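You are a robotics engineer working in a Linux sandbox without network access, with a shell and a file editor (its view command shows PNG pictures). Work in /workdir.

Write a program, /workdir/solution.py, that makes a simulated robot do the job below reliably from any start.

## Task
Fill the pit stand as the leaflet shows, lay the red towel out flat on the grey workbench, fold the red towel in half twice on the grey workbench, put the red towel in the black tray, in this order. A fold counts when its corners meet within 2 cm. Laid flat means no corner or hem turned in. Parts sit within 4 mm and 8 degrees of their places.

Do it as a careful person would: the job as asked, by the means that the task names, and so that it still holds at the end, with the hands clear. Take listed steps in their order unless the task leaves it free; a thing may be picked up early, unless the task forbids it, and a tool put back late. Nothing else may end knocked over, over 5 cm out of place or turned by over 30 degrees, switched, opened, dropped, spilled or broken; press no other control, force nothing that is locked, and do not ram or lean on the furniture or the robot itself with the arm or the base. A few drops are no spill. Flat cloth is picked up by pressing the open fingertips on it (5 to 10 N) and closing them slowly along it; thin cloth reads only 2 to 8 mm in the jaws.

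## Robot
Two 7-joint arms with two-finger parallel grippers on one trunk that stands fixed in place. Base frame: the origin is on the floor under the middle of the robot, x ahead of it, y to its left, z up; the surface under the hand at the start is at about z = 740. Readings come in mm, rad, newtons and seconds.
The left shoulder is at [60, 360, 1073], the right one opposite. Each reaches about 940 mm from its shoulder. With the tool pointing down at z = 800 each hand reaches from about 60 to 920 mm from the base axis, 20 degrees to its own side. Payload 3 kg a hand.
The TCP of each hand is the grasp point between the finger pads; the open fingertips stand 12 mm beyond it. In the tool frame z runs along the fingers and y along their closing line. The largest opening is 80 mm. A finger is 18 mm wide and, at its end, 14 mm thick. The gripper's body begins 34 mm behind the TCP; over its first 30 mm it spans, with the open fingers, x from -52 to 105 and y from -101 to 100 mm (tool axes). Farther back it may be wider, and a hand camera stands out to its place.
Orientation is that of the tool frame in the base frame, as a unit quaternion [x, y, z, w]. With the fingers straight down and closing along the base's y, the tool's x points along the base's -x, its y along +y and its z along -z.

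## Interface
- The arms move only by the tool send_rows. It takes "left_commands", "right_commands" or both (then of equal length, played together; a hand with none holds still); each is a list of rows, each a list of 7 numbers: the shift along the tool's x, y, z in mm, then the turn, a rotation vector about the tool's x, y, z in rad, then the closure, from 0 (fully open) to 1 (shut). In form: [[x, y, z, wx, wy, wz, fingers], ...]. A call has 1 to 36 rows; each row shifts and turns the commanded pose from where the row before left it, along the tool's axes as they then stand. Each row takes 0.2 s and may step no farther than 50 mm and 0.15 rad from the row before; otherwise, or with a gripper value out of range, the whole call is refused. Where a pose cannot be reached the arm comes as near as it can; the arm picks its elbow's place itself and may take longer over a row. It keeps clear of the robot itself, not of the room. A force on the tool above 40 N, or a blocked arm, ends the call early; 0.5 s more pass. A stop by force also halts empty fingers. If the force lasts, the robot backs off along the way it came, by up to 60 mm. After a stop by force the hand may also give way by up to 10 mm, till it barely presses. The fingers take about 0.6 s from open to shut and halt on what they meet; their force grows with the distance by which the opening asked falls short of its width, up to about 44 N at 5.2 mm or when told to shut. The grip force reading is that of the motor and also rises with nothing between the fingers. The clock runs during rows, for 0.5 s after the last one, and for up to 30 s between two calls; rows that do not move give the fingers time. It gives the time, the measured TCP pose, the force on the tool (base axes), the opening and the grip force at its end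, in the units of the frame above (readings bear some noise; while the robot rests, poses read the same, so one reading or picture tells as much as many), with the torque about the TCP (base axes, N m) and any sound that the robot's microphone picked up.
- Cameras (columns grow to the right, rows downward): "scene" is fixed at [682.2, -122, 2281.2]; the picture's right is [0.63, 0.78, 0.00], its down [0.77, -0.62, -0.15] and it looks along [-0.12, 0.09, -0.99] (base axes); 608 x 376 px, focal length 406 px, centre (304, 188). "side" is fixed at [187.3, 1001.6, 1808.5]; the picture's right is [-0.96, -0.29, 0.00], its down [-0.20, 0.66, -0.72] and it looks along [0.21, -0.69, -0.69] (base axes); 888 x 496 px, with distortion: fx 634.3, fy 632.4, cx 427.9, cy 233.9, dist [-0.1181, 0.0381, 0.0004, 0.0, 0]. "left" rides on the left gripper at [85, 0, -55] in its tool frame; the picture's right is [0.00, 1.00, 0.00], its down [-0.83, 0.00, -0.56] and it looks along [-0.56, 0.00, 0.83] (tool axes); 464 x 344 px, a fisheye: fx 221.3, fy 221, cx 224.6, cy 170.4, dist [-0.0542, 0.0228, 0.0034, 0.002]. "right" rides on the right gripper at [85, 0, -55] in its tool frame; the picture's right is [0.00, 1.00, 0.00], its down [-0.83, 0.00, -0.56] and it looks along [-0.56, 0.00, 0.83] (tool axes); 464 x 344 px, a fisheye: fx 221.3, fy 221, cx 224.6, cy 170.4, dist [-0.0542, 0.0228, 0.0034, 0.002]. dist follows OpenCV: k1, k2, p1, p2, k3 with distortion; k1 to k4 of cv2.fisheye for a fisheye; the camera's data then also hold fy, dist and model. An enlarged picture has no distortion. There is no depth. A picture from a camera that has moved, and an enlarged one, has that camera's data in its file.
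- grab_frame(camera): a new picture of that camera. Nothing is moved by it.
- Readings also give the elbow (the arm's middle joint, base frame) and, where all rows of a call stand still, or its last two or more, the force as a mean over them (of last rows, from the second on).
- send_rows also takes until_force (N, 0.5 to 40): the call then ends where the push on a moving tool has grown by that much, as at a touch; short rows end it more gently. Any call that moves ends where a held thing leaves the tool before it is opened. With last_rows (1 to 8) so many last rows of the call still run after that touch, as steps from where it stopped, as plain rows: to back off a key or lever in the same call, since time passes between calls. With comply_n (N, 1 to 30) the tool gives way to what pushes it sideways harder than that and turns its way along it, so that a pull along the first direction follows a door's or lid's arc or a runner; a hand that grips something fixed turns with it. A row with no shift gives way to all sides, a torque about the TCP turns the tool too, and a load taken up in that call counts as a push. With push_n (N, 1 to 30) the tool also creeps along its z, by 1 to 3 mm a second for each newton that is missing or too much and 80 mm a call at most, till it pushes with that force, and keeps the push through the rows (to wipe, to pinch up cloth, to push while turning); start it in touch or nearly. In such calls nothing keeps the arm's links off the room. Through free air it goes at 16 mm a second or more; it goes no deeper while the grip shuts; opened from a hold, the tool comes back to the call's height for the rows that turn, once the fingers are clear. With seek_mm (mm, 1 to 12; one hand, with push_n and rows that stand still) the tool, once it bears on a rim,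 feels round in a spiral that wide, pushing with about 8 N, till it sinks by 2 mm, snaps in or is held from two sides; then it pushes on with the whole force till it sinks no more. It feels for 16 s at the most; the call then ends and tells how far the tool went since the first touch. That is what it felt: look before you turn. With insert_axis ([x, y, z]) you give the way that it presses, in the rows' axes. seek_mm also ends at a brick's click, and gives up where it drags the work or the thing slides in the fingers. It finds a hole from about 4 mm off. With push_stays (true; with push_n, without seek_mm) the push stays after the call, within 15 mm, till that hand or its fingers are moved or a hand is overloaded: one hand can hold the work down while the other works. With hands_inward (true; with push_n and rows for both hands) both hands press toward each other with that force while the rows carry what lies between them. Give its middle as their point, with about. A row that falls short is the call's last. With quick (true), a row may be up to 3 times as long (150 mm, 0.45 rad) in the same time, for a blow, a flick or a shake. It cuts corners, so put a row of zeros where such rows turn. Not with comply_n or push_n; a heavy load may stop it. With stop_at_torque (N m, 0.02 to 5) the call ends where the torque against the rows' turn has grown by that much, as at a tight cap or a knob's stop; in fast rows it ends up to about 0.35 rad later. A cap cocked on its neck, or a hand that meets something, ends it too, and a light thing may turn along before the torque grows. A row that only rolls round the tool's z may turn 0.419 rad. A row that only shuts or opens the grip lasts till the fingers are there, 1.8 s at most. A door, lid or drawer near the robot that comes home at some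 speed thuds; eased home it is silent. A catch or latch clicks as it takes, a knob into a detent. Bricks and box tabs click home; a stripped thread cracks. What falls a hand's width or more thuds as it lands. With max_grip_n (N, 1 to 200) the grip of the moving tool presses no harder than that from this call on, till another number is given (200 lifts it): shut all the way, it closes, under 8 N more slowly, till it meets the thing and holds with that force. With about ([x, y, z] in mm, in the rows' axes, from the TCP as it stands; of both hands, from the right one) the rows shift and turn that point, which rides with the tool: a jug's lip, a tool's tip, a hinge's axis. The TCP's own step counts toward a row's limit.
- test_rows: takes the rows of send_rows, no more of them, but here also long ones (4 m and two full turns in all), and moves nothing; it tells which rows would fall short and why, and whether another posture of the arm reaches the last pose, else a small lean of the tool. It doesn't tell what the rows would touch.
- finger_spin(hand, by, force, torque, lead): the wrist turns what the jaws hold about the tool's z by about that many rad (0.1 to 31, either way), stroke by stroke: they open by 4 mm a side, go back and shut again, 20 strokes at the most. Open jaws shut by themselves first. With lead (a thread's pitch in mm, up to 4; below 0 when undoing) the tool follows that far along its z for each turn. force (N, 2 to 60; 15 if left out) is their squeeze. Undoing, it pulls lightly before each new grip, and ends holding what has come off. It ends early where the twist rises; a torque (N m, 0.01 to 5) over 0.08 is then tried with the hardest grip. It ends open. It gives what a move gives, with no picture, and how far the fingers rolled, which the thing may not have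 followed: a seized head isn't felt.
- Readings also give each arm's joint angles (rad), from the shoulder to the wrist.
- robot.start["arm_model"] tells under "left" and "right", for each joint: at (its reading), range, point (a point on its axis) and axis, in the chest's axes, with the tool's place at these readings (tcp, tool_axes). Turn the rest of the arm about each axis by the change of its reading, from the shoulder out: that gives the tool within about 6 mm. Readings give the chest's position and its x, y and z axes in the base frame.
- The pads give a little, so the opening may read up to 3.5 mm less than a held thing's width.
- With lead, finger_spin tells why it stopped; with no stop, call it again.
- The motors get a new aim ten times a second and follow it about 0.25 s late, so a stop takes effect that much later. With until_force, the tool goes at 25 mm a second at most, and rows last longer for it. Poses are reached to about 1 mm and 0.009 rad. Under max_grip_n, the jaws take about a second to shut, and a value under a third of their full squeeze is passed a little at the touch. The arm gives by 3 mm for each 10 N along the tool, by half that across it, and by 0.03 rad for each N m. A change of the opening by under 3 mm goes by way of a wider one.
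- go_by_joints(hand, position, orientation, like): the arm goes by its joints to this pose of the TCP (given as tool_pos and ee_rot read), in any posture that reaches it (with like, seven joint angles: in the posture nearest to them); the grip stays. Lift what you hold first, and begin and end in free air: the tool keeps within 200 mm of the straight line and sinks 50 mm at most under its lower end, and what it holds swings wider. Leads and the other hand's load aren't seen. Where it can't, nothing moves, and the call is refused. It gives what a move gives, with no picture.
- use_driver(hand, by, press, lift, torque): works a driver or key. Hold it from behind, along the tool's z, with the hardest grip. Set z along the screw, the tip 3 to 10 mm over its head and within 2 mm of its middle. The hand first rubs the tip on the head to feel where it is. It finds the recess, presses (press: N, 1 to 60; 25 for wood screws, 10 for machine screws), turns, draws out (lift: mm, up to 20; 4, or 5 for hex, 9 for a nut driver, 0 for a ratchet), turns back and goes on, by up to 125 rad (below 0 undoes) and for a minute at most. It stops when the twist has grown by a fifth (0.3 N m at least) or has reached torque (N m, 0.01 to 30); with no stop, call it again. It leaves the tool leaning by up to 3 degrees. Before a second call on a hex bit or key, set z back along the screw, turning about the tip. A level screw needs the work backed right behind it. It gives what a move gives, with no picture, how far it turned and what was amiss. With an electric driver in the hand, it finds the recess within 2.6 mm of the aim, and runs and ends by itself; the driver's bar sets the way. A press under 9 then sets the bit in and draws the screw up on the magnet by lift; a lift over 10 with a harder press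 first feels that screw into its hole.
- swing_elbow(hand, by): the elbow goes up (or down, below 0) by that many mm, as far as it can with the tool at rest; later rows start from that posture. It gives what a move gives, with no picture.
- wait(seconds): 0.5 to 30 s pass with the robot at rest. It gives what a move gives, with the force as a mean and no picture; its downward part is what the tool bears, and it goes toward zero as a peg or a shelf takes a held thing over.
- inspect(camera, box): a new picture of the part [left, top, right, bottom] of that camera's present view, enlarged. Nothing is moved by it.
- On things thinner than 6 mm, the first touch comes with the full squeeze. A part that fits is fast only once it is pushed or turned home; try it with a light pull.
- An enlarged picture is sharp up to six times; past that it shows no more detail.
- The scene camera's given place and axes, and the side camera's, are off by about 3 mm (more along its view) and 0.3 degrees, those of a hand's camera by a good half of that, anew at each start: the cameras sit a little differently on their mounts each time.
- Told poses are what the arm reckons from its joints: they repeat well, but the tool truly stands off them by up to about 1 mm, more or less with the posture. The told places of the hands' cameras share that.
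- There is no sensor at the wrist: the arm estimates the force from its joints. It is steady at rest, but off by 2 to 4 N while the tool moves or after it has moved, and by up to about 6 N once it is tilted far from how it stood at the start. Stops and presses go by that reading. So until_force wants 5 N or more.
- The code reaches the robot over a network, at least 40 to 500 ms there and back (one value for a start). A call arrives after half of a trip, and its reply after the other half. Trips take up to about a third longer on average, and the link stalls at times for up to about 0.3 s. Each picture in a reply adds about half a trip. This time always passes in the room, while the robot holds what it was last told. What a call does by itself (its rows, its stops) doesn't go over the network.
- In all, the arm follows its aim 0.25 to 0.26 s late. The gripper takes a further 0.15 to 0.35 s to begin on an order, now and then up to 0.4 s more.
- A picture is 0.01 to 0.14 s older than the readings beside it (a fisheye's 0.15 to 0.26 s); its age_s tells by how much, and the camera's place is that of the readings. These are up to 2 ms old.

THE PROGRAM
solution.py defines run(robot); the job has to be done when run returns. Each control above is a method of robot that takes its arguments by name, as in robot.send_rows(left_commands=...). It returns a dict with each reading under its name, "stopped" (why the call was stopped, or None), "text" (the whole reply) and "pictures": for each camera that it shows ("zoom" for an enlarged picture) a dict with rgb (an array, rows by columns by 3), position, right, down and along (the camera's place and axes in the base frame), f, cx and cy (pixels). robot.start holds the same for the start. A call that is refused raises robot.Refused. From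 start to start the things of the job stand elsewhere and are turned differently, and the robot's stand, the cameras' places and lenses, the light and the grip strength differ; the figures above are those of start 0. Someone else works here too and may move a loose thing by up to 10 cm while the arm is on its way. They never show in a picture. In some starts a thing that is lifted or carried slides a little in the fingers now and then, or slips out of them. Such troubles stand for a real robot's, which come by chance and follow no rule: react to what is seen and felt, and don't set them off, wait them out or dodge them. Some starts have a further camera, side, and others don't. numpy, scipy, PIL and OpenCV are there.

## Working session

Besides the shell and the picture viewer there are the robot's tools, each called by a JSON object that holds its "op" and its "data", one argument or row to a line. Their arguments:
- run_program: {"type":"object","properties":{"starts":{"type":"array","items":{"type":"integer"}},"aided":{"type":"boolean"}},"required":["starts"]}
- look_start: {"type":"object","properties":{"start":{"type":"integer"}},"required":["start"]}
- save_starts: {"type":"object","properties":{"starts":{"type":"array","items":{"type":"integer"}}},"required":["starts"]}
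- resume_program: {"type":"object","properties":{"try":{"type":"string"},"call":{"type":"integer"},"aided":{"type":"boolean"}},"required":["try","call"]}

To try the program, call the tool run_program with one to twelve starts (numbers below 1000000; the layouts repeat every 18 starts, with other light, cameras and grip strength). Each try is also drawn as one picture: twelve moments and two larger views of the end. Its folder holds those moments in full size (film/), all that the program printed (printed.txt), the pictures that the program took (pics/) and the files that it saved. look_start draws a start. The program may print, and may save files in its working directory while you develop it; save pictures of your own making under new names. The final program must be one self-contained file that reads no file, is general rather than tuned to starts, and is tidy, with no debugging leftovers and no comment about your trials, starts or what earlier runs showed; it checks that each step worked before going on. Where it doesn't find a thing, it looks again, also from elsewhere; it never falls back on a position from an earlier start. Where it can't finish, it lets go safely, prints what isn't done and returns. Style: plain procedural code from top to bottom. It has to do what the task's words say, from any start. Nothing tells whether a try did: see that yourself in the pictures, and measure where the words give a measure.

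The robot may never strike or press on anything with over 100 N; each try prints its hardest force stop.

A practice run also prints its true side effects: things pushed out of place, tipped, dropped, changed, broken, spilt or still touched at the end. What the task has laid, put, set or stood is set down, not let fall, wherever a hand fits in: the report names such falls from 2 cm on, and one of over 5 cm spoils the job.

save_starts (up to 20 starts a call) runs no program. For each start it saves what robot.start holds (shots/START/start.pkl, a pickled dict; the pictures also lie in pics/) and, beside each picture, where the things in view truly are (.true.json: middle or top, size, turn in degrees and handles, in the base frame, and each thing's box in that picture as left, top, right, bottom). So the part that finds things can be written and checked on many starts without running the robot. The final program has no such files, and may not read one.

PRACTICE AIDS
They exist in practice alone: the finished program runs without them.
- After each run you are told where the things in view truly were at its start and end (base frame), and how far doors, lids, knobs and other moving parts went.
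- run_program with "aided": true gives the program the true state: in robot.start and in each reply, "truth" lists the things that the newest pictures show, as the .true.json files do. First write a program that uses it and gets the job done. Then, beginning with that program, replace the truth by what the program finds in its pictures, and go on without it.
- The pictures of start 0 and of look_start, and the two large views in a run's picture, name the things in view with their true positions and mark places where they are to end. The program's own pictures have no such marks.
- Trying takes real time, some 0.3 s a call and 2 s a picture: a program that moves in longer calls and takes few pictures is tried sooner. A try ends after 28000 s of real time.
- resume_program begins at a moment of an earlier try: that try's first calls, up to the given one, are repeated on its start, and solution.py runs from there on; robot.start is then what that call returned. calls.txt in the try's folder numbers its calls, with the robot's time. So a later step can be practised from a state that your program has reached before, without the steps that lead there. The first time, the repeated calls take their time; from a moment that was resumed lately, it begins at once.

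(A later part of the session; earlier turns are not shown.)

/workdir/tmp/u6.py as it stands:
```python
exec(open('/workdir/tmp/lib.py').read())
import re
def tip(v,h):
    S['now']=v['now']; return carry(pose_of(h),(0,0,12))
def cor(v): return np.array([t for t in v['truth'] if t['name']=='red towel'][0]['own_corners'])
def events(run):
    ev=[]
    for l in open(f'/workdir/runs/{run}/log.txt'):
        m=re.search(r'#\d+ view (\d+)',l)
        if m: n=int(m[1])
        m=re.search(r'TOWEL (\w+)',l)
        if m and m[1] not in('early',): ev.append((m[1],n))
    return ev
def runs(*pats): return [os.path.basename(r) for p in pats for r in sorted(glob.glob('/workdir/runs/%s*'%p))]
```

```bash
cd /workdir; cat src/e_stand.py
```

```text
# ---------------------------------------------------------------- holding parts

# How far from its foot a part is gripped: from its top end, from its side, and a driver that stands on its head.
END_GRIP = {'tube': 47.0, 'battery': 45.0, 'driver': 80.0}
SIDE_GRIP = {'tube': 14.0, 'battery': 13.0, 'driver': 47.0}
SHAFT_GRIP = 12.0
# The turn about its axis after which a part looks the same.
SAME_AFTER = {'tube': 15, 'battery': 180, 'driver': 60}
# How freely a part shifts along and turns about the axes of the tool that holds it.
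IN_THE_FINGERS = {'tube': np.array([6, 6, 6, .01, .2, .002]), 'battery': np.array([6, 6, 6, .01, .2, .05]),
                  'driver': np.array([6, 6, 6, .03, .2, .01])}
LIFT = 125.0
LOW_LIFT = LIFT / 3
PLAY = 13.0


def thickness(part, held):
    """How wide the part is between the fingers, given its pose in the tool frame."""
    shape, height = SHAPES[part['kind']], inverse(held)[2, 3]
    pieces = [corners for _, corners in shape if corners[:, 2].min() < height + 12] or [shape[0][1]]
    return float(np.ptp(carry(held, np.vstack(pieces))[:, 1]))


def fingers_of(hand):
    finger = np.array([(x * wide, y, z) for x in (-1, 1) for z, wide, thick in ((12, 9.5, 14), (-34, 11, 26))
                       for y in (width_of(hand) / 2, width_of(hand) / 2 + thick)])
    return [carry(pose_of(hand), finger * (1, side, 1)) for side in (-1, 1)]


def hold(hand, part, pose):
    """Keeps that the hand holds the part, which is now in this pose."""
    held = inverse(pose_of(hand)) @ pose
    S['held'][hand], part['let go'], part['not at'] = (part, held), False, []
    set_load(hand, carry(held, [(0, 0, 10), 2 * middle_of(SHAPES[part['kind']]) - 10 * UP]))
    forget(part['name'])


def check_hold(hand):
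    part, held = S['held'][hand]
    if not thickness(part, held) - 9 < width_of(hand) < thickness(part, held) + 5:
        raise Trouble(f'the {part["name"]} is not in the {hand} hand')


def grip(hand, part, pose):
    """Shuts the fingers on the part, which is in this pose."""
    hold(hand, part, pose)
    if move({hand: [0.0]}, may_stop=True):
        move({hand: [0.0]})
    check_hold(hand)


def let_go(hand, by=PLAY):
    move({hand: [width_of(hand) + by]}, may_stop=True)
    S['held'].pop(hand, None)
    set_load(hand)


def find_in_hand(hand, view):
    """The pose of the held part, which may have slid or swung in the fingers, as the hand's camera sees it."""
    part, held = S['held'][hand]
    shape, tool = SHAPES[part['kind']], pose_of(hand)
    slips = [tool @ turn([0, 1, 0], swing) @ held @ shift(0, 0, slid) for swing in range(-32, 33, 8) for slid in (-16, -8, 0, 8)]
    starts = [(tool @ held, 0.8), (tool @ held, 2.5)] + [(p, 1.2) for p in best_matches(view, shape, part['colour'], slips, 0.7)]
    fits = [refine(view, shape, start, IN_THE_FINGERS[part['kind']], spread, tool, fingers_of(hand)) for start, spread in starts]
    pose, share = max(fits, key=lambda fit: fit[1] - 0.005 * apart(part['kind'], fit[0], tool @ held))
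    S['score'] = [round(f[1], 2) for f in fits]
    if share < 0.45:
        raise Trouble(f'the {part["name"]} is not seen in the {hand} hand')
    hold(hand, part, pose)
    return pose


def look_at_held(hand):
    check_hold(hand)
    part, held = S['held'][hand]
    solid = solid_of(part['kind'], pose_of(hand) @ held)
    return find_in_hand(hand, look(hand, np.vstack([solid + 15 * axis for axis in np.vstack([np.eye(3), -np.eye(3)])])))


def carry_low(hand, goals):
    """Brings the held part to the first of the postures to which there is a clear, straight or nearly straight way.

    The postures begin with the lowest, so that a part that slips falls no farther than need be.
    """
    arm, pose = S['arms'][hand], pose_of(hand)
    for (steps_up, goal), aside in itertools.product(enumerate(goals), (0, 60, -60)):
        direct = np.linspace(joints_of(hand), goal, 5)
        poses = tool_poses(hand, direct)
        begin = place_of(raised(pose, np.clip(poses[-1, 2, 3] - pose[2, 3], 0, steps_up * LOW_LIFT)))
        across = unit(np.cross(UP, place_of(poses[-1]) - begin))
        poses[:, :3, 3] = np.linspace(begin, place_of(poses[-1]), 5) + np.outer((0, .8, 1, .8, 0), aside * across)
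        postures, good = solve_joints(hand, direct, poses, 6)
        if (good.all() and (postures > arm['low'] - 0.04).all() and (postures < arm['high'] + 0.04).all()
                and joint_way_gap(hand, *postures) > 8):
            go_through(hand, postures)
            return
    rise(hand)
    travel(hand, goals[-1])


def lower_to_touch(hand, pose, force=6.0):
    """Goes slowly to the pose; tells whether the hand met something on the way."""
    return bool(move({hand: [pose]}, pace=4.0, may_stop=True, until_force=force))


# ---------------------------------------------------------------- picking up and putting down

def end_grips(part):
    """The ways to hold a part from its top end, each with the least cost of seating it so."""
    kind = part['kind']
    spins = {'tube': range(0, 360, 15), 'battery': range(0, 360, 90), 'driver': range(0, 360, 60)}[kind]
    grips = [{'grip': pointing_down([0, 0, END_GRIP[kind]], spin, lean), 'spin': spin, 'lean': lean, 'cost': 0}
             for spin in spins for lean in (0, -12, 12, -24, -34)]
    costs = {}
    for hand in HANDS:
        for seating in ways_to_seat(hand, part, grips, 7.0):
            costs.setdefault((hand, seating['spin'] % SAME_AFTER[kind], seating['lean']), seating['cost'])
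    return {hand: [dict(g, cost=costs[key] + abs(g['lean']) / 8) for g in grips
                   for key in [(hand, g['spin'] % SAME_AFTER[kind], g['lean'])] if key in costs] for hand in HANDS}


def side_grips(part, pose):
    """The ways to take a lying part from above, with the camera on the side of its top or of its foot."""
    place = carry(pose, [0, 0, SIDE_GRIP[part['kind']]])
    floor = solid_of(part['kind'], pose)[:, 2].min()
    return [{'grip': inverse(pose) @ pointing_down(at_height(place, max(place[2], floor + 14 + min(abs(lean), 25) / 10)),
                                                   heading(pose[:3, 2]) + end, lean), 'spin': end, 'lean': lean, 'cost': abs(lean) / 5}
            for end in (0, 180) for lean in (22, 12, 0, -12, -25, -40)]


def go_together(a, b):
    """Tells whether two hands can hold one part with these grips."""
    return ball_gap(carry(a, HAND_BALLS[:, :3]), HAND_BALLS[:, 3],
                    carry(b, HAND_BALLS[:, :3]), HAND_BALLS[:, 3]) > HAND_TO_HAND_GAP + 4


def ways_with(hand, part, grips, pose, play=PLAY, ignore=()):
    """The ways to come down on the part in this pose with one of the grips, the best first."""
    ways = []
    widths = [round(thickness(part, inverse(g['grip'])) / 2) * 2 for g in grips]
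    for width in set(widths):
        options = [dict(g, poses=[raised(pose @ g['grip'], LIFT), pose @ g['grip']])
                   for g, w in zip(grips, widths) if w == width]
        ways += ways_to_do(hand, options, width + play, (part['name'], *ignore), S['parked'][OTHER[hand]])
    return sorted(ways, key=lambda w: w['cost'])


def hindrance(hand, tool, point, ignore):
    """A cost for how nearly something stands between the point and the hand's camera."""
    sight = np.linspace(point, place_of(tool @ S['mount'][hand]), 20)[1:]
    return np.clip(20 - min(distance_to(name, sight).min() for name in S['obstacles'] if name not in ignore), 0, 30) / 6


def ways_to_pick(hand, part, pose, grips):
    """Prefers grips that keep off the shirt and let the camera see the part."""
    grips = [dict(g, cost=g['cost'] + hindrance(hand, raised(pose @ g['grip'], LIFT), centre_of(part), [part['name']]))
             for g in grips]
    return (ways_with(hand, part, grips, pose)
            or [dict(w, cost=w['cost'] + 8, snug=True) for w in ways_with(hand, part, grips, pose, 6.0, ['shirt', 'towel'])])


def ways_to_seat(hand, part, grips, play):
    """Prefers grips that let the camera see the hole."""
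    rim = raised(seat_of(part), HOLE_DEPTH)
    grips = [dict(g, cost=g['cost'] + hindrance(hand, rim @ g['grip'], place_of(rim), ['stand', part['name']]) ** 2 / 5)
             for g in grips]
    return ways_with(hand, part, grips, seat_of(part), play)


def alike(kind, pose):
    """The poses in which a resting part looks as it does in this one."""
    middle = shift(carry(pose, middle_of(SHAPES[kind])))
    step = 180 if kind == 'battery' else 3 if abs(pose[2, 2]) > 0.9 else 360
    return [middle @ turn(UP, spin) @ inverse(middle) @ pose for spin in range(0, 360, step)]


def neighbours(part, within):
    loose = [p for p in S['parts'] if p is not part and p['name'] in S['poses'] and not p['seated']]
    return [p for p in loose if length(centre_of(p) - centre_of(part)) < within]


def look_at_part(hand, part):
    """Finds the part and its neighbours anew from close by; tells how far it is from where it was thought to be."""
    before, centre = S['poses'][part['name']], centre_of(part)
    view = look(hand, box_corners(centre, (150, 150, 70)))
    for other in neighbours(part, 70):
        pose = find_part(view, other, centre_of(other), 12)
        if pose is not None:
            note(other['name'], other['kind'], pose)
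    pose = find_part(view, part, centre, lenience=0.1)
    if pose is None:
        pose = find_part(chart(hand, (centre[:2] - 220).astype(int), (centre[:2] + 220).astype(int), 1.6), part)
    if pose is None:
        forget(part['name'])
        part['not at'].append(before)
        raise Trouble(f'the {part["name"]} is no longer where it was')
    pose = min(alike(part['kind'], pose), key=lambda p: angle_between(p, before))
    note(part['name'], part['kind'], pose)
    return apart(part['kind'], pose, before)


def pick(hand, part, way_in):
    """Takes the part up; False, with nothing touched, if it lies otherwise than was planned for."""
    park(OTHER[hand])
    rise(hand)
    travel(hand, way_in['joints'][0])
    if look_at_part(hand, part) > 9:
        return False
    pose = S['poses'][part['name']]
    tool, width = pose @ way_in['grip'], thickness(part, inverse(way_in['grip']))
    S['opening'][hand] = width + (7.0 if way_in.get('snug') else PLAY)
    move({hand: [raised(tool, LIFT - 20), raised_to(tool, solid_of(part['kind'], pose)[:, 2].max() + 24)]}, pace=20.0)
    lower_to_touch(hand, tool, 8.0)
    if pose_of(hand)[2, 3] > tool[2, 3] + 8:
        raise Trouble(f'the hand met something on its way down to the {part["name"]}')
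    grip(hand, part, pose)
    move({hand: [raised(tool, LOW_LIFT)]}, pace=12.0)
    look_at_held(hand)
    return True


def shared_place():
    """The place on the bench that is most free and well within the reach of both hands."""
    places = np.array([(x, y, BENCH_Z) for x in range(380, 621, 15) for y in range(-150, 181, 15)])
    far = np.max([length((places - shoulder(hand))[:, :2]) for hand in HANDS], 0)
    return places[np.argmax(np.minimum(free_room(places), 110) - 0.25 * np.abs(far - 580))]


def spare_place(away_from):
    """A free place, within the left hand's reach, where a part is in nobody's way."""
    places = np.array([(x, y, BENCH_Z) for x in range(330, 720, 15) for y in range(-150, 620, 15)])
    apart = np.minimum(length((places - away_from)[:, :2]), length(places - shared_place()))
    reach = length((places - shoulder('left'))[:, :2])
    return places[np.argmax(3 * np.minimum(free_room(places), 70) + np.minimum(apart, 220) - 0.2 * np.abs(reach - 500))]


def put_down(hand, place):
    """Sets the held part down: upright if it is held so, else with its foot toward the right arm."""
    park(OTHER[hand])
    rise(hand)
    part, held = S['held'][hand]
    axis = held[:3, 2]
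    endwise = abs(axis[2]) > 0.7
    square = -45 if endwise and part['kind'] == 'driver' else wrap(np.degrees(np.arctan2(-axis[0], -axis[2])), 90)
    options = []
    for camera, lean in itertools.product(range(0, 360, 20), (square, -40, -20, 0)):
        tool = pointing_down(place, camera, lean)
        solid = solid_of(part['kind'], tool @ held)
        tool = shift(place - at_height((solid.min(0) + solid.max(0)) / 2, solid[:, 2].min())) @ tool
        askew = wrap(heading((tool @ held)[:3, 2]) - heading(place - shoulder('right')))
        options.append({'poses': [raised(tool, LIFT), tool], 'cost': abs(lean - square) + (not endwise) * abs(askew) / 60})
    tool = go_to_one_of(hand, options, width_of(hand) + PLAY)['poses'][-1]
    check_hold(hand)
    move({hand: [raised(tool, 25)]}, pace=25.0)
    lower_to_touch(hand, raised(tool, -4))
    pose = pose_of(hand) @ held
    let_go(hand)
    move({hand: [raised(tool, LIFT)]}, pace=25.0)
    rests = [rest for rest, _ in RESTS[part['kind']] if rest[2, 2] > -0.9]
    rest = max(rests, key=lambda rest: abs(rest[2, :3] @ pose[2, :3]))
    along = 0 if rest[2, 2] > 0.9 else 2
    note(part['name'], part['kind'], shift(at_height(place_of(pose), BENCH_Z))
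         @ turn(UP, heading(pose[:3, along]) - heading(rest[:3, along])) @ rest)


def hand_over(giver, grips):
    """Passes the part, held by its side, to the other hand, which takes it by its top end with one of the grips."""
    taker = OTHER[giver]
    part, held = S['held'][giver]
    place, plans = at_height(shared_place(), BENCH_Z + 165), []
    outward = -np.sign(held[0, 2])
    grips = [g for g in grips if go_together(inverse(held), g['grip'])] or grips
    for bearing, lean in itertools.product((0, -20, 20), (45, 58)):
        tool = pointing_down(place, outward * SIDE[giver] * 90 + bearing, outward * lean)
        takes = [dict(g, poses=[tool @ held @ shift(0, 0, 55) @ g['grip']] + 2 * [tool @ held @ g['grip']])
                 for g in grips]
        gives = [{'poses': [tool, tool, tool @ shift(0, 0, -70)], 'cost': 0}]
        plans.append(best_pair({giver: gives, taker: takes}, 45.0))
    if not any(plans):
        raise Trouble(f'there is no way to pass the {part["name"]} from hand to hand')
    plan = min(filter(None, plans), key=lambda p: p['cost'])
    carry_low(giver, 3 * [plan[giver]['joints'][0]])
    travel(taker, plan[taker]['joints'][0])
    tool, pose = pose_of(giver), look_at_held(giver)
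    view = look(taker, carry(pose, box_corners(middle_of(SHAPES[part['kind']]), (70, 70, 120))))
    starts = [pose @ shift(0, 0, slid) for slid in (0, -4, 4, -8, 8)]
    fits = [refine(view, SHAPES[part['kind']], start, IN_THE_FINGERS[part['kind']], 1.2, tool, fingers_of(giver))
            for start in [pose] + best_matches(view, SHAPES[part['kind']], part['colour'], starts, 0.7)]
    log('taker', [round(f[1], 2) for f in fits], err(part, pose, tool), [err(part, f[0], tool) for f in fits])
    pose, _ = max(fits + [(pose, 0.5)], key=lambda fit: fit[1] - 0.005 * apart(part['kind'], fit[0], pose))
    take = pose @ plan[taker]['grip']
    if length(place_of(take - tool)) < 25 or angle_between(take, pose_of(taker)) > 14:
        raise Trouble(f'the {part["name"]} has slid too far in the fingers')
    S['opening'][taker] = thickness(part, inverse(plan[taker]['grip'])) + PLAY + 3
    move({taker: [pose @ shift(0, 0, 50) @ plan[taker]['grip'], S['opening'][taker]]})
    lower_to_touch(taker, take, 8.0)
    if length(place_of(pose_of(taker) - take)) > 4:
        raise Trouble('the hands met')
    grip(taker, part, pose)
    let_go(giver, PLAY + 5)
    move({giver: [tool @ shift(0, 0, -70)]}, pace=25.0)
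    check_hold(taker)


def make_room_for(part):
    """Moves the part to where both hands get at it, or else moves the loose part that stands nearest to it."""
    others = neighbours(part, 130)
    others.sort(key=lambda p: length(centre_of(p) - centre_of(part)) - 5 * centre_of(p)[2])
    for moved in [part] + others[:2]:
        pose, kind = S['poses'][moved['name']], moved['kind']
        upper_end = shift(0, 0, END_GRIP[kind]) if pose[2, 2] > 0 else raised(ON_HEAD, SHAFT_GRIP)
        grips = side_grips(moved, pose) if abs(pose[2, 2]) < 0.9 else [
            {'grip': upper_end @ pointing_down([0, 0, 0], spin, lean), 'cost': abs(lean) / 8}
            for spin in range(0, 360, 30 if kind == 'tube' else 90) for lean in (0, -15, 15, -30, -42)]
        plans = [(w['cost'], hand, w) for hand in HANDS for w in ways_to_pick(hand, moved, pose, grips)[:1]]
        if plans:
            _, hand, way_in = min(plans, key=lambda plan: plan[0])
            S['plan'] = [(round(c, 1), a, None, moved['name'], w.get('lean'), w.get('snug')) for c, a, w in plans]
            if pick(hand, moved, way_in):
                put_down(hand, shared_place() if moved is part else spare_place(centre_of(part)))
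            return
    raise Trouble(f'no hand can get at the {part["name"]}')


def take_by_its_top(part):
    """Gets the part into a hand so that it can be seated; tells which hand, or None after a step toward that."""
    pose, grips = S['poses'][part['name']], end_grips(part)
    plans = []
    for hand, dislike in (('left', 0), ('right', 3)):
        if pose[2, 2] > 0.9:
            plans += [(w['cost'] + dislike, hand, w, hand, pose) for w in ways_to_pick(hand, part, pose, grips[hand])[:1]]
            continue
        for lying in alike(part['kind'], pose):
            gives = [(give, [g['cost'] for g in grips[hand] if go_together(give['grip'], g['grip'])])
                     for give in side_grips(part, lying)]
            gives = [dict(give, cost=give['cost'] + min(takes) + dislike) for give, takes in gives if takes]
            plans += [(w['cost'], OTHER[hand], w, hand, lying) for w in ways_to_pick(OTHER[hand], part, lying, gives)[:1]]
    if not plans or pose[2, 2] < -0.9:
        make_room_for(part)
        return None
    _, picker, way_in, seater, pose = min(plans, key=lambda plan: plan[0])
    S['plan'] = [(round(c, 1), a, b, w.get('spin'), w.get('lean'), w.get('snug')) for c, a, w, b, _ in plans]
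    note(part['name'], part['kind'], pose)
    if not pick(picker, part, way_in):
        return None
    if seater != picker:
        hand_over(picker, grips[seater])
    return seater


# ---------------------------------------------------------------- seating parts

def held_screens(hand):
    if hand not in S['held']:
        return fingers_of(hand)
    part, held = S['held'][hand]
    return fingers_of(hand) + [carry(pose_of(hand) @ held, corners) for _, corners in SHAPES[part['kind']]]


def fit_stand(hand, view, pose, reach=0):
    """The pose of the stand near this one, and the share of its edges that the view shows there."""
    def fit(shape, start, slack, spread):
        seated = [solid_of(p['kind'], seat_of(p, start)) for p in S['parts'] if p['seated']]
        return refine(view, shape, start, slack, spread, screens=held_screens(hand) + seated)

    def best(fits):
        return max(fits, key=lambda entry: entry[1] - 0.005 * apart('stand', entry[0], pose))

    rough = pose
    if reach:
        maps = features(view, 'blue', place_of(pose), 1.4)
        _, slid = max((slide_to_match(maps, stand_shape(), pose @ turn(UP, spin), reach) for spin in (-3, -1.5, 0, 1.5, 3)),
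                      key=lambda entry: entry[0])
        rough, _ = best(fit(stand_shape(), start, ON_THE_LEVEL, 2.5) for start in (pose, slid))
    mostly_holes = stand_shape() + 2 * stand_shape()[1:]
    return best(fit(mostly_holes, rough @ shift(x, y, 0), np.array([3, 3, .5, 0, 0, .02]), 1.0)
                for x, y in itertools.product((0, -2.2, 2.2), repeat=2))


def look_at_stand(hand):
    """Finds the stand anew from the hand; tells how far it is from where it was thought to be."""
    before = S['poses']['stand']
    view = look(hand, box_corners(place_of(before), (240, 240, 20)))
    pose, share = fit_stand(hand, view, before, 20)
    if share < 0.72:
        found = find_large(chart(hand, (before[:2, 3] - 250).astype(int), (before[:2, 3] + 250).astype(int), 1.2), 'stand')
        if found is not None:
            found = min(found, found @ turn(UP, 180), key=lambda p: angle_between(p, before))
            view = look(hand, box_corners(place_of(found), (240, 240, 20)))
            pose, share = max((pose, share), fit_stand(hand, view, found, 20), key=lambda fit: fit[1])
    if share < 0.5:
        raise Trouble('the stand is not seen')
    note('stand', 'stand', raised_to(pose, BENCH_Z))
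    return apart('stand', pose, before)


def line_up(hand, gap):
    """Brings the foot of the held part over its hole, by pictures that show both; gives the tool's seated pose."""
    part, stand = S['held'][hand][0], S['poses']['stand']
    for attempt in range(6):
        check_hold(hand)
        tool, rim = pose_of(hand), raised(seat_of(part), HOLE_DEPTH)
        view = look(hand, np.vstack([solid_of(part['kind'], tool @ S['held'][hand][1]), carry(rim, ring(52, 0))]))
        pose = find_in_hand(hand, view)
        stand, share = fit_stand(hand, view, stand)
        if share < 0.35:
            raise Trouble('the stand is not seen under the part')
        seat = seat_of(part, stand)
        spin = heading(pose[:3, 0]) - heading(seat[:3, 0])
        seat = seat @ turn(UP, spin - (0 if part['kind'] == 'tube' else wrap(spin, SAME_AFTER[part['kind']])))
        over = raised(seat, HOLE_DEPTH + gap)
        off = place_of(over - pose)
        log('line_up', off.round(2).tolist(), 'ang %.1f' % angle_between(over, pose), 'share %.2f' % share, S['score'], 'stand', place_of(stand), 'held', place_of(S['held'][hand][1]), S['held'][hand][1][:3,2]*57.3, err(part, pose, tool))
        if length(off[:2]) < 0.8 + 0.2 * attempt and abs(off[2]) < 6 and angle_between(over, pose) < 1 + 0.3 * attempt:
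            return shift(off * (1, 1, 0)) @ raised(tool, seat[2, 3] - pose[2, 3])
        tool = over @ inverse(pose) @ tool
        move({hand: [raised(tool, 8), tool]}, pace=10.0)
    raise Trouble(f'the {part["name"]} does not stay over its hole')


def note_seated(part):
    part['seated'] = part['let go'] = True
    note(part['name'], part['kind'], seat_of(part))


def check_seated(hand, part):
    """Looks whether the part stands upright and home in its hole; if that is not seen, it has to be sought anew."""
    seat = seat_of(part)
    view = look(hand, np.vstack([solid_of(part['kind'], raised(seat, 10)), carry(seat, ring(60, HOLE_DEPTH))]))
    shown = [(paint, np.maximum(corners, (-99, -99, HOLE_DEPTH))) for paint, corners in SHAPES[part['kind']]]
    score, _ = slide_to_match(features(view, part['colour'], place_of(seat), 1.1), shown, seat, 7)
    log('sits %.2f' % score, part['name'])
    if score < (0.25 if part['colour'] == 'silver' else 0.4):
        part['seated'], part['not at'] = False, [seat]
        forget(part['name'])


def insert(hand):
    """Sets the held part down in its hole and lets go of it."""
    park(OTHER[hand])
    part = S['held'][hand][0]
    for _ in range(4):
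        held = S['held'][hand][1]
        grips = [{'grip': turn(UP, spin) @ inverse(held), 'cost': 0} for spin in range(0, 360, SAME_AFTER[part['kind']])]
        ways = ways_to_seat(hand, part, grips, 3.0)
        if not ways:
            raise Trouble(f'the {part["name"]} cannot be seated as it is held')
        carry_low(hand, ways[0]['joints'][2::-1])
        look_at_held(hand)
        if look_at_stand(hand) < 12 and angle_between(held, S['held'][hand][1]) < 6:
            break
    else:
        raise Trouble('the stand does not keep still')
    seated = seat_of(part) @ ways[0]['grip'] @ held @ inverse(S['held'][hand][1])
    move({hand: [raised_to(seated, pose_of(hand)[2, 3]), raised(seated, HOLE_DEPTH + 8)]}, pace=20.0)
    for attempt in range(4):
        seated = line_up(hand, 4.0)
        move({hand: [raised(seated, HOLE_DEPTH + 2), raised(seated, -4)]}, pace=3.0, may_stop=True, until_force=6.0)
        log('inserted', pose_of(hand)[2, 3] - seated[2, 3], force_on(hand), width_of(hand))
        if pose_of(hand)[2, 3] > seated[2, 3] + 4:
            move({hand: 4 * [0.0]}, may_stop=True, push_n=8.0, seek_mm=3.0 + attempt / 2,
                 insert_axis=(-pose_of(hand)[2, :3]).tolist())
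        if pose_of(hand)[2, 3] < seated[2, 3] + 4:
            break
        move({hand: [raised_to(pose_of(hand), seated[2, 3] + HOLE_DEPTH + 6)]}, pace=8.0)
    else:
        raise Trouble(f'the {part["name"]} does not go into its hole')
    let_go(hand, 8.0)
    note_seated(part)
    move({hand: [raised(pose_of(hand), 30), raised(pose_of(hand), LIFT)]}, pace=20.0, may_stop=True)
    check_seated(hand, part)


def free_hands():
    """Draws both hands back and sets down what they still hold."""
    for hand in HANDS:
        if hand in S['held'] and width_of(hand) < 6:
            let_go(hand, 30.0)
    if length(place_of(pose_of('left') - pose_of('right'))) < 120:
        empty = 'left' if 'right' in S['held'] else 'right'
        let_go(empty)
        move({empty: [pose_of(empty) @ shift(0, 0, -70)]}, may_stop=True)
    for hand in HANDS:
        rise(hand)
    for hand in list(S['held']):
        put_down(hand, shared_place())


def persist(step, recover, *arguments):
    """Repeats a step till it tells that it is done; after a trouble it first recovers."""
    S['troubles'], last = 0, None
    for _ in range(40):
        try:
            if last:
                recover()
            last = None
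            if step(*arguments):
                return
        except Trouble as trouble:
            log('TROUBLE', trouble)
            S['troubles'], last = S['troubles'] + 1, trouble
            if S['troubles'] > 7:
                break
    raise last or Trouble('it did not work in many tries')


def seat_part(part):
    """One step toward getting the part into its hole; tells whether it is there."""
    log('PART', part['name'])
    if part['name'] not in S['poses']:
        survey()
        if part['name'] not in S['poses'] and part['let go']:
            note_seated(part)
            return True
    if part['name'] not in S['poses']:
        part['not at'] = []
        raise Trouble(f'the {part["name"]} is not seen')
    hand = take_by_its_top(part)
    if hand:
        insert(hand)
    return part['seated']


def look_down_on_stand():
    """Finds the stand from close by, and by that how far off the camera is that first saw it."""
    require('bench', 'leaflet', 'stand')
    park('right')
    over = at_height(place_of(S['poses']['stand']), HOVER_Z - 20)
    go_to_one_of('left', [{'poses': [pointing_down(over, camera, lean)], 'cost': abs(lean + 15) / 10}
                          for camera in range(0, 360, 45) for lean in (0, -15, -30)])
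    before = place_of(S['poses']['stand'])
    calibrate('left')
    look_at_stand('left')
    correct_drift(S['seen by'].pop('stand', 'left'), place_of(S['poses']['stand']) - before)
    return True


def fill_stand():
    """Seats the parts in the leaflet's order, looks them over, and then sees to those that do not sit."""
    persist(look_down_on_stand, free_hands)
    for part in S['parts']:
        with contextlib.suppress(Trouble):
            free_hands()
            persist(seat_part, free_hands, part)
    free_hands()
    persist(look_down_on_stand, free_hands)
    for part in S['parts']:
        if part['seated']:
            check_seated('left', part)
    for part in S['parts']:
        if not part['seated']:
            persist(seat_part, free_hands, part)
```

```bash
cd /workdir; cat tmp/w3.py tmp/v3.py; export OMP_NUM_THREADS=1; python3 tmp/v3.py 034; python3 tmp/v3.py 033; python3 tmp/w3.py 2
```

```text
exec(open('/workdir/tmp/u6.py').read())
def corners_true(v): return np.array([t for t in v['truth'] if t['name']=='red towel'][0]['own_corners'])
def tops(pat='033*'):
    for r in sorted(glob.glob('/workdir/runs/'+pat)):
        r=os.path.basename(r)
        for t,n in events(r):
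            if t.startswith('top_'):
                v=V(r,n); c=corners_true(v); k=2 if np.ptp(c[:,0])<100 else 1
                tray=[x for x in v['truth'] if x['name']=='towel tray']
                if k==2 and tray and length((c.mean(0)-tray[0]['top'])[:2])<150: k=3
                yield r,n,t,k,v,c
if __name__=='__main__':
  ims=[]; last=None
  for r,n,t,k,v,c in tops():
    if k==int(sys.argv[1]) and (last is None or np.abs(c-last).max()>3):
        last=c; m=c.mean(0); P=shift(at_height(m,757)); res=.4
        im=rect(v,P,(-80,30),(-80,30),res); im=cv2.convertScaleAbs(im,alpha=200/np.median(im[150:,:100,2]))
        for j,p in enumerate(c[np.argsort(c[:,2])]):
            q=on_level(v,project(v,p),757)-m; cv2.circle(im,(int((q[0]+80)/res),int((30-q[1])/res)),3,[(255,0,0),(255,255,0),(0,255,0),(0,255,255)][j],1)
        cv2.putText(im,r[-3:]+':%d'%n,(3,270),0,.45,(0,255,255),1); ims.append(im)
  show(ims,4)
# v3.py RUN: per fold attempt, from logs only
import re,glob,sys,numpy as np
def EV(r): return [(m[2],np.array(eval(m[3])),float(m[1])) for l in open(r+'/log.txt') for m in [re.search(r'^ *([\d.]+) .*TOWEL (\w+).*?(\[\[.*\]\])',l)] if m and m[2] in('seen','pinched','mid','end','held')]
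nrm=lambda v:np.linalg.norm(v,axis=-1)
def rel(c,o,u):
    M=np.array([u,(-u[1],u[0])]).T; return ' '.join('%3.0f,%3.0f'%tuple(p) for p in (c[o[1:],:2]-c[o[0],:2])@M)+' D%2.0f'%nrm(c[:,None,:2]-c[:,:2]).max()
if __name__=='__main__':
 for r in sorted(glob.glob('/workdir/runs/%s*'%sys.argv[1])):
    L=EV(r); o=None
    for i,(t,c,tm) in enumerate(L):
        if t=='pinched' and i+3<len(L) and L[i+2][0]=='end':
            a,b,_,d,e=[L[i+k][1] for k in (-1,0,1,2,3)]
            if nrm(a[:,None]-a).sum()>3700:
                o=np.array([np.argmax(a[:,:2]@w) for w in ((1,1),(1,-1),(-1,-1),(-1,1))]); u=(a[o[0]]-a[o[3]])[:2]; Lx=nrm(u); u=u/Lx; M=np.array([u,(-u[1],u[0])]).T
                print('\n%4s %4.0f Lx%.0f,%.0f Ly%.0f,%.0f'%(r.split('start')[1],tm,Lx,nrm(a[o[1]]-a[o[2]]),nrm(a[o[0]]-a[o[1]]),nrm(a[o[3]]-a[o[2]])),'F1 far %3.0f,%3.0f near %3.0f,%3.0f'%(*((e[o[1]]-e[o[0]])[:2]@M),*((e[o[2]]-e[o[3]])[:2]@M)),end='')
            elif o is not None: print(' F2',rel(e,o,u),end='')
        if t=='held' and i+1<len(L) and o is not None: print(' T',rel(L[i+1][1],o,np.array([1.,0])),end='')
 print()

 108  374 Lx292,289 Ly317,313 F1 far   2, -8 near  14, -2 F2   1, -9  -0,  2 -17,  1 D21
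 108  790 Lx292,286 Ly317,308 F1 far  -2,  7 near   9, -7 F2  -2,  6   2,  9 -12, 13 D17
 109  430 Lx309,314 Ly296,293 F1 far   2,  2 near   6,  1 F2   2,  4   0,  3 -13,  6 D15
 109  730 Lx317,311 Ly300,287 F1 far  -2, -2 near  16,  5 F2   1,  1  -2,  8  -7,  0 D 9 T   3, -3   1, -3  -4, -6 D 8
 117  335 Lx289,287 Ly318,310 F1 far  -1,  4 near   7, -5 F2   0,  4  12, 15   2, 16 D19
 117  877 Lx309,308 Ly297,295 F1 far  -0, -3 near  13, -3
 119  248 Lx291,290 Ly318,312 F1 far  -0, -1 near   7, -1 F2  -1, -1   2,  5 -12,  6 D14
 119  669 Lx292,292 Ly314,313 F1 far   4,  2 near   8,  3 F2   4,  4  11,  9  -4,  7 D15 T   5,  3  10,  3  -7, -4 D18
 120  469 Lx290,290 Ly317,309 F1 far  -1,  6 near  13,  7 F2  -1,  5   5, 10  -5,  5 D11
 120  824 Lx312,316 Ly294,294 F1 far  -1, -3 near  15,  2 F2   1, -1  -2,  6  -2,  0 D 8
 121  344 Lx290,291 Ly318,313 F1 far   1,  8 near   9,  5 F2   2,  9  21, 17   8, 10 D27
 121  682 Lx315,311 Ly298,281 F1 far   0,  2 near  10, -1 F2   0,  5  -3, 10  -8,  7 D11 T   2, -1   6, -2  -5, -7 D12
 122  252 Lx294,288 Ly319,313 F1 far   3,  9 near  10,  2 F2   2,  9   6,  7 -17,  1 D24
 122  647 Lx313,310 Ly298,292 F1 far   3, -0 near  12,  4 F2   3,  3   5,  6  -5,  4 D10 T   3, -1  12, -3  -3, -8 D16
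 123  380 Lx314,302 Ly296,291 F1 far   0,  0 near  11, -4
 124  252 Lx293,286 Ly317,311 F1 far  -3, -4 near  15, -2 F2   0, -7   3,  6   4, 10 D17
 124  512 Lx299,295 Ly315,314 F1 far  -2, 11 near  17, 12 F2  -0,  9   5, 20  -4, 10 D21 T  -3,  7  -6, 18 -18,  9 D20
 125  238 Lx288,286 Ly317,311 F1 far   8,-10 near  16,  7 F2   7,-11   1,  4   3, -4 D16
 125  504 Lx288,293 Ly318,309 F1 far   6, -0 near  12,  3 F2   6,  2  -1,  3   2, -0 D 7 T   9,  0   7, -1   6,  0 D 9

 109  461 Lx315,312 Ly294,295 F1 far  10,  2 near  12, -3 F2   7,  2  13,  5  -7,  6 D20 T   5, -3  15, -1  -6, -7 D22
 110  324 Lx282,290 Ly318,310 F1 far   4, -2 near   9, -2 F2   5, -3   9,  6  -4,  7 D13 T   7, -7   8, -4  -7, -9 D16
 111  216 Lx289,289 Ly317,311 F1 far   6, -5 near  13,  5 F2   8, -6   0,  5   4, -6 D13
 111  577 Lx318,311 Ly298,297 F1 far   6, -1 near  14,  3 F2   4, -0   2,  4  -8,  2 D13
 112  335 Lx294,293 Ly317,314 F1 far   4, -2 near  15,  3 F2   5, -4   1,  2   2, -7 D 9 T  14, -4  10, -2  11, -5 D15
 113  287 Lx285,287 Ly316,311 F1 far   7, -6 near  16, -4 F2   8, -9   2,  1   2, -3 D12
 113  726 Lx316,314 Ly298,293 F1 far   9, -1 near  13,  5 F2   9, -0   3,  6  -2,  1 D11 T  10, -1   7, -4   4,-10 D11
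 114  318 Lx291,297 Ly318,313 F1 far   7,-13 near  17,  6 F2   9,-15 -11,  4  -5, -2 D27
 114  556 Lx293,290 Ly317,313 F1 far   2, -1 near  14, -2 F2   4, -1   1, -1   2, -3 D 4 T  11, -5  10, -6   6, -7 D12
 115  262 Lx295,292 Ly318,315 F1 far   5, -0 near  10, -3 F2   5, -0   8, 12   1, 12 D14 T   9,  0   7, 10  -4,  8 D15
 116  414 Lx285,294 Ly318,312 F1 far   5,-10 near  15,  1 F2  10, -9  -9,  0 -10, -6 D21 T  19, -3   2, -8   0, -9 D20
 117  335 Lx295,289 Ly318,312 F1 far   3,  5 near  10, -4 F2   2,  5   3,  6 -10,  3 D13
 117  771 Lx317,303 Ly296,293 F1 far  -0, -2 near  13,  3 F2  -1,  4  -2, 11 -22,  7 D23 T   0, -2   0,  0 -17,-10 D20
 118  356 Lx289,291 Ly318,311 F1 far   8, -0 near  10,  3 F2   8,  3  12, 12   4,  7 D17 T  11,  3  11, 10   0,  6 D15
 119  263 Lx287,289 Ly317,309 F1 far   7, -2 near   8, -0 F2   5, -0   4,  8  -9,  3 D14
 119  715 Lx292,293 Ly317,306 F1 far   6, -1 near  11,  6 F2   8, -1  16,  6  -1,  1 D17 T   8,  2  13,  7  -3, -3 D19
```

View /workdir/tmp/a.png

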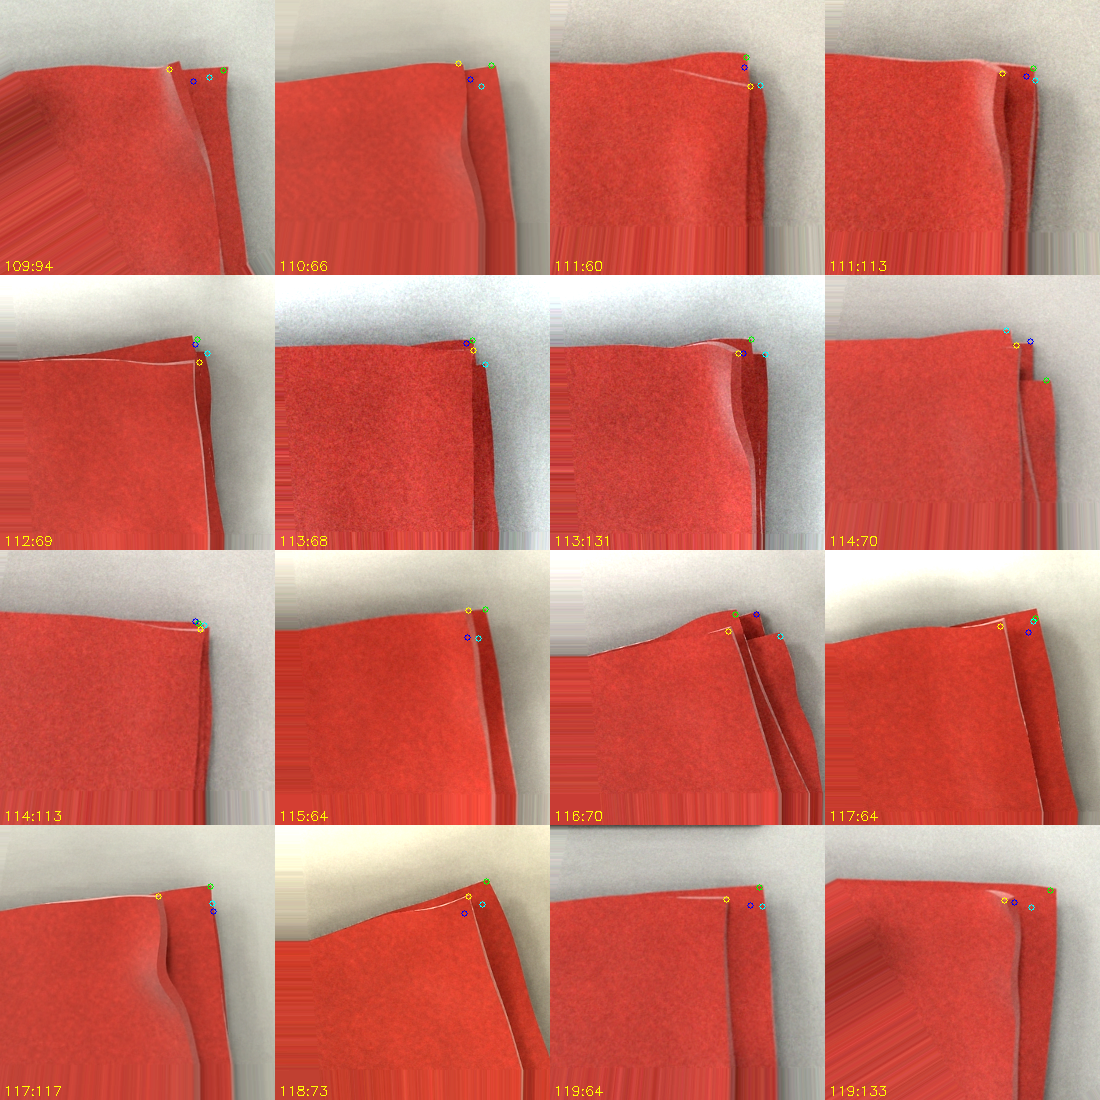

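```bash
cd /workdir; cat tmp/u6.py; echo ------; cat tmp/v6.py; echo -----; cat tmp/ed.py; grep -n "^def \|^[A-Z_]* =" src/c_fit.py; sed -n '/^def balanced/,/^def patches/p' src/c_fit.py
```

```text
exec(open('/workdir/tmp/lib.py').read())
import re
def tip(v,h):
    S['now']=v['now']; return carry(pose_of(h),(0,0,12))
def cor(v): return np.array([t for t in v['truth'] if t['name']=='red towel'][0]['own_corners'])
def events(run):
    ev=[]
    for l in open(f'/workdir/runs/{run}/log.txt'):
        m=re.search(r'#\d+ view (\d+)',l)
        if m: n=int(m[1])
        m=re.search(r'TOWEL (\w+)',l)
        if m and m[1] not in('early',): ev.append((m[1],n))
    return ev
def runs(*pats): return [os.path.basename(r) for p in pats for r in sorted(glob.glob('/workdir/runs/%s*'%p))]
------
exec(open('/workdir/tmp/u10.py').read())
def reach(view,goal,onward,layers):
    red=ndimage.binary_opening(footprint(view,goal,36,layers)>.5); P=square_about(goal,36,CLOTH_Z)-goal
    return (P@onward)[red&(length(P)<36)].max(initial=-36)
R={1:[],2:[]}
for run in runs(*sys.argv[1:]):
    ev=events(run)
    for i,(t,n) in enumerate(ev):
        if t=='goal_left':
            a=V(run,[m for t,m in ev[:i] if t=='seen'][-1]); L=1 if length(cor(a)[:,None]-cor(a)).sum()>3700 else 2; o=[]
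            for h,j,k in (('left',0,5),('right',2,6))[:3-L]:
                v,w=V(run,ev[i+j][1]),V(run,ev[i+k][1]); T=tip(v,h); u=unit(pose_of(h)[:3,1]*(1,1,0)); u*=np.sign(u[2-L])
                near=length(cor(v)-T)<70; low=[q for q in range(4) if length(cor(a)[q]-T)<90]; up=[q for q in range(4) if near[q] and q not in low]
                g=at_height(T+28*u,CLOTH_Z); r0,r1=reach(v,g,u,L),reach(w,g,u,2*L); t0=((cor(v)[low]-g)@u).max(); t1=((cor(w)[near]-g)@u).max()
                o+=[t0+28,r0-t0,(cor(w)[up]@u).max()-(cor(w)[low]@u).max(),r1-r0]
            R[L].append(o)
for L in R: print(np.array(R[L]).T.round().astype(int))
-----
def edit(path):
    global s,p
    if 'p' in globals(): open(p,'w').write(s)
    p=path and '/workdir/src/'+path+'.py'
    if p: s=open(p).read()
def rep(a,b,n=1):
    global s
    assert s.count(a)>=1,a
    s=s.replace(a,b) if n==0 else s.replace(a,b,n)
def between(a,b,new):
    global s
    i=s.index(a); j=s.index(b,i) if b else len(s); s=s[:i]+new+s[j:]
4:COLOURS = {
12:def greyish(rgb):
17:def balanced(view):
25:def coloured(image, colour):
34:def patches(mask):
42:def slopes(image, blur):
51:def ring(radius, z, sides=24):
56:def turned(*profile, sides=24):
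60:def slab(width, depth, corner, *heights):
65:def on_leaflet(*corners):
71:STAND_HEIGHT = 22.0
72:BOARD_HEIGHT = 6.0
73:LEAFLET_SLOPE = 60.0
74:SHAPES = {
92:RIMS = {'tube': ring(13.2, 0), 'battery': slab(19.2, 34.2, .5, 0), 'driver': ring(5.1, 0)}
95:def hull_of(pixels):
102:def covered(pixels, corners, margin):
107:def far_to_near(view, shape, pose):
112:def outline(view, shape, pose, spacing=1.5):
128:def pixels_per_mm(view, point):
132:def middle_of(shape):
139:def features(view, colour, point, grain):
151:def template(view, shape, pose):
170:def slide_to_match(view, shape, pose, reach):
183:def search(view, shape, rests, around, reach, floor=lambda place: BENCH_Z):
202:def best_matches(view, shape, colour, poses, grain):
211:def refine(view, shape, pose, slack, spread=3.0, axes=np.eye(4), screens=()):
def balanced(view):
    """The picture with the bench's grey as 1."""
    grey = greyish(view['rgb'])
    if len(grey) < view['rgb'].size / 200:
        grey = greyish(S['cameras'][view['camera']]['rgb'])
    return (view['rgb'] / np.median(grey, 0)).astype(np.float32)


def coloured(image, colour):
    """How surely, from 0 to 1, each pixel of a balanced picture has the colour."""
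    hue, saturation, value = cv2.split(cv2.cvtColor(image, cv2.COLOR_RGB2HSV))
    middle, tolerance, dullest, fullest, darkest, brightest = COLOURS[colour]
    margins = [(tolerance - np.abs(wrap(hue - middle))) / 5, (saturation - dullest) / .15,
               (fullest - saturation) / .15, (value - darkest) / .2, (brightest - value) / .45]
    return (np.clip(np.min(margins, 0) + 0.5, 0, 1) * (value > 0)).astype(np.float32)


def patches(mask):
```

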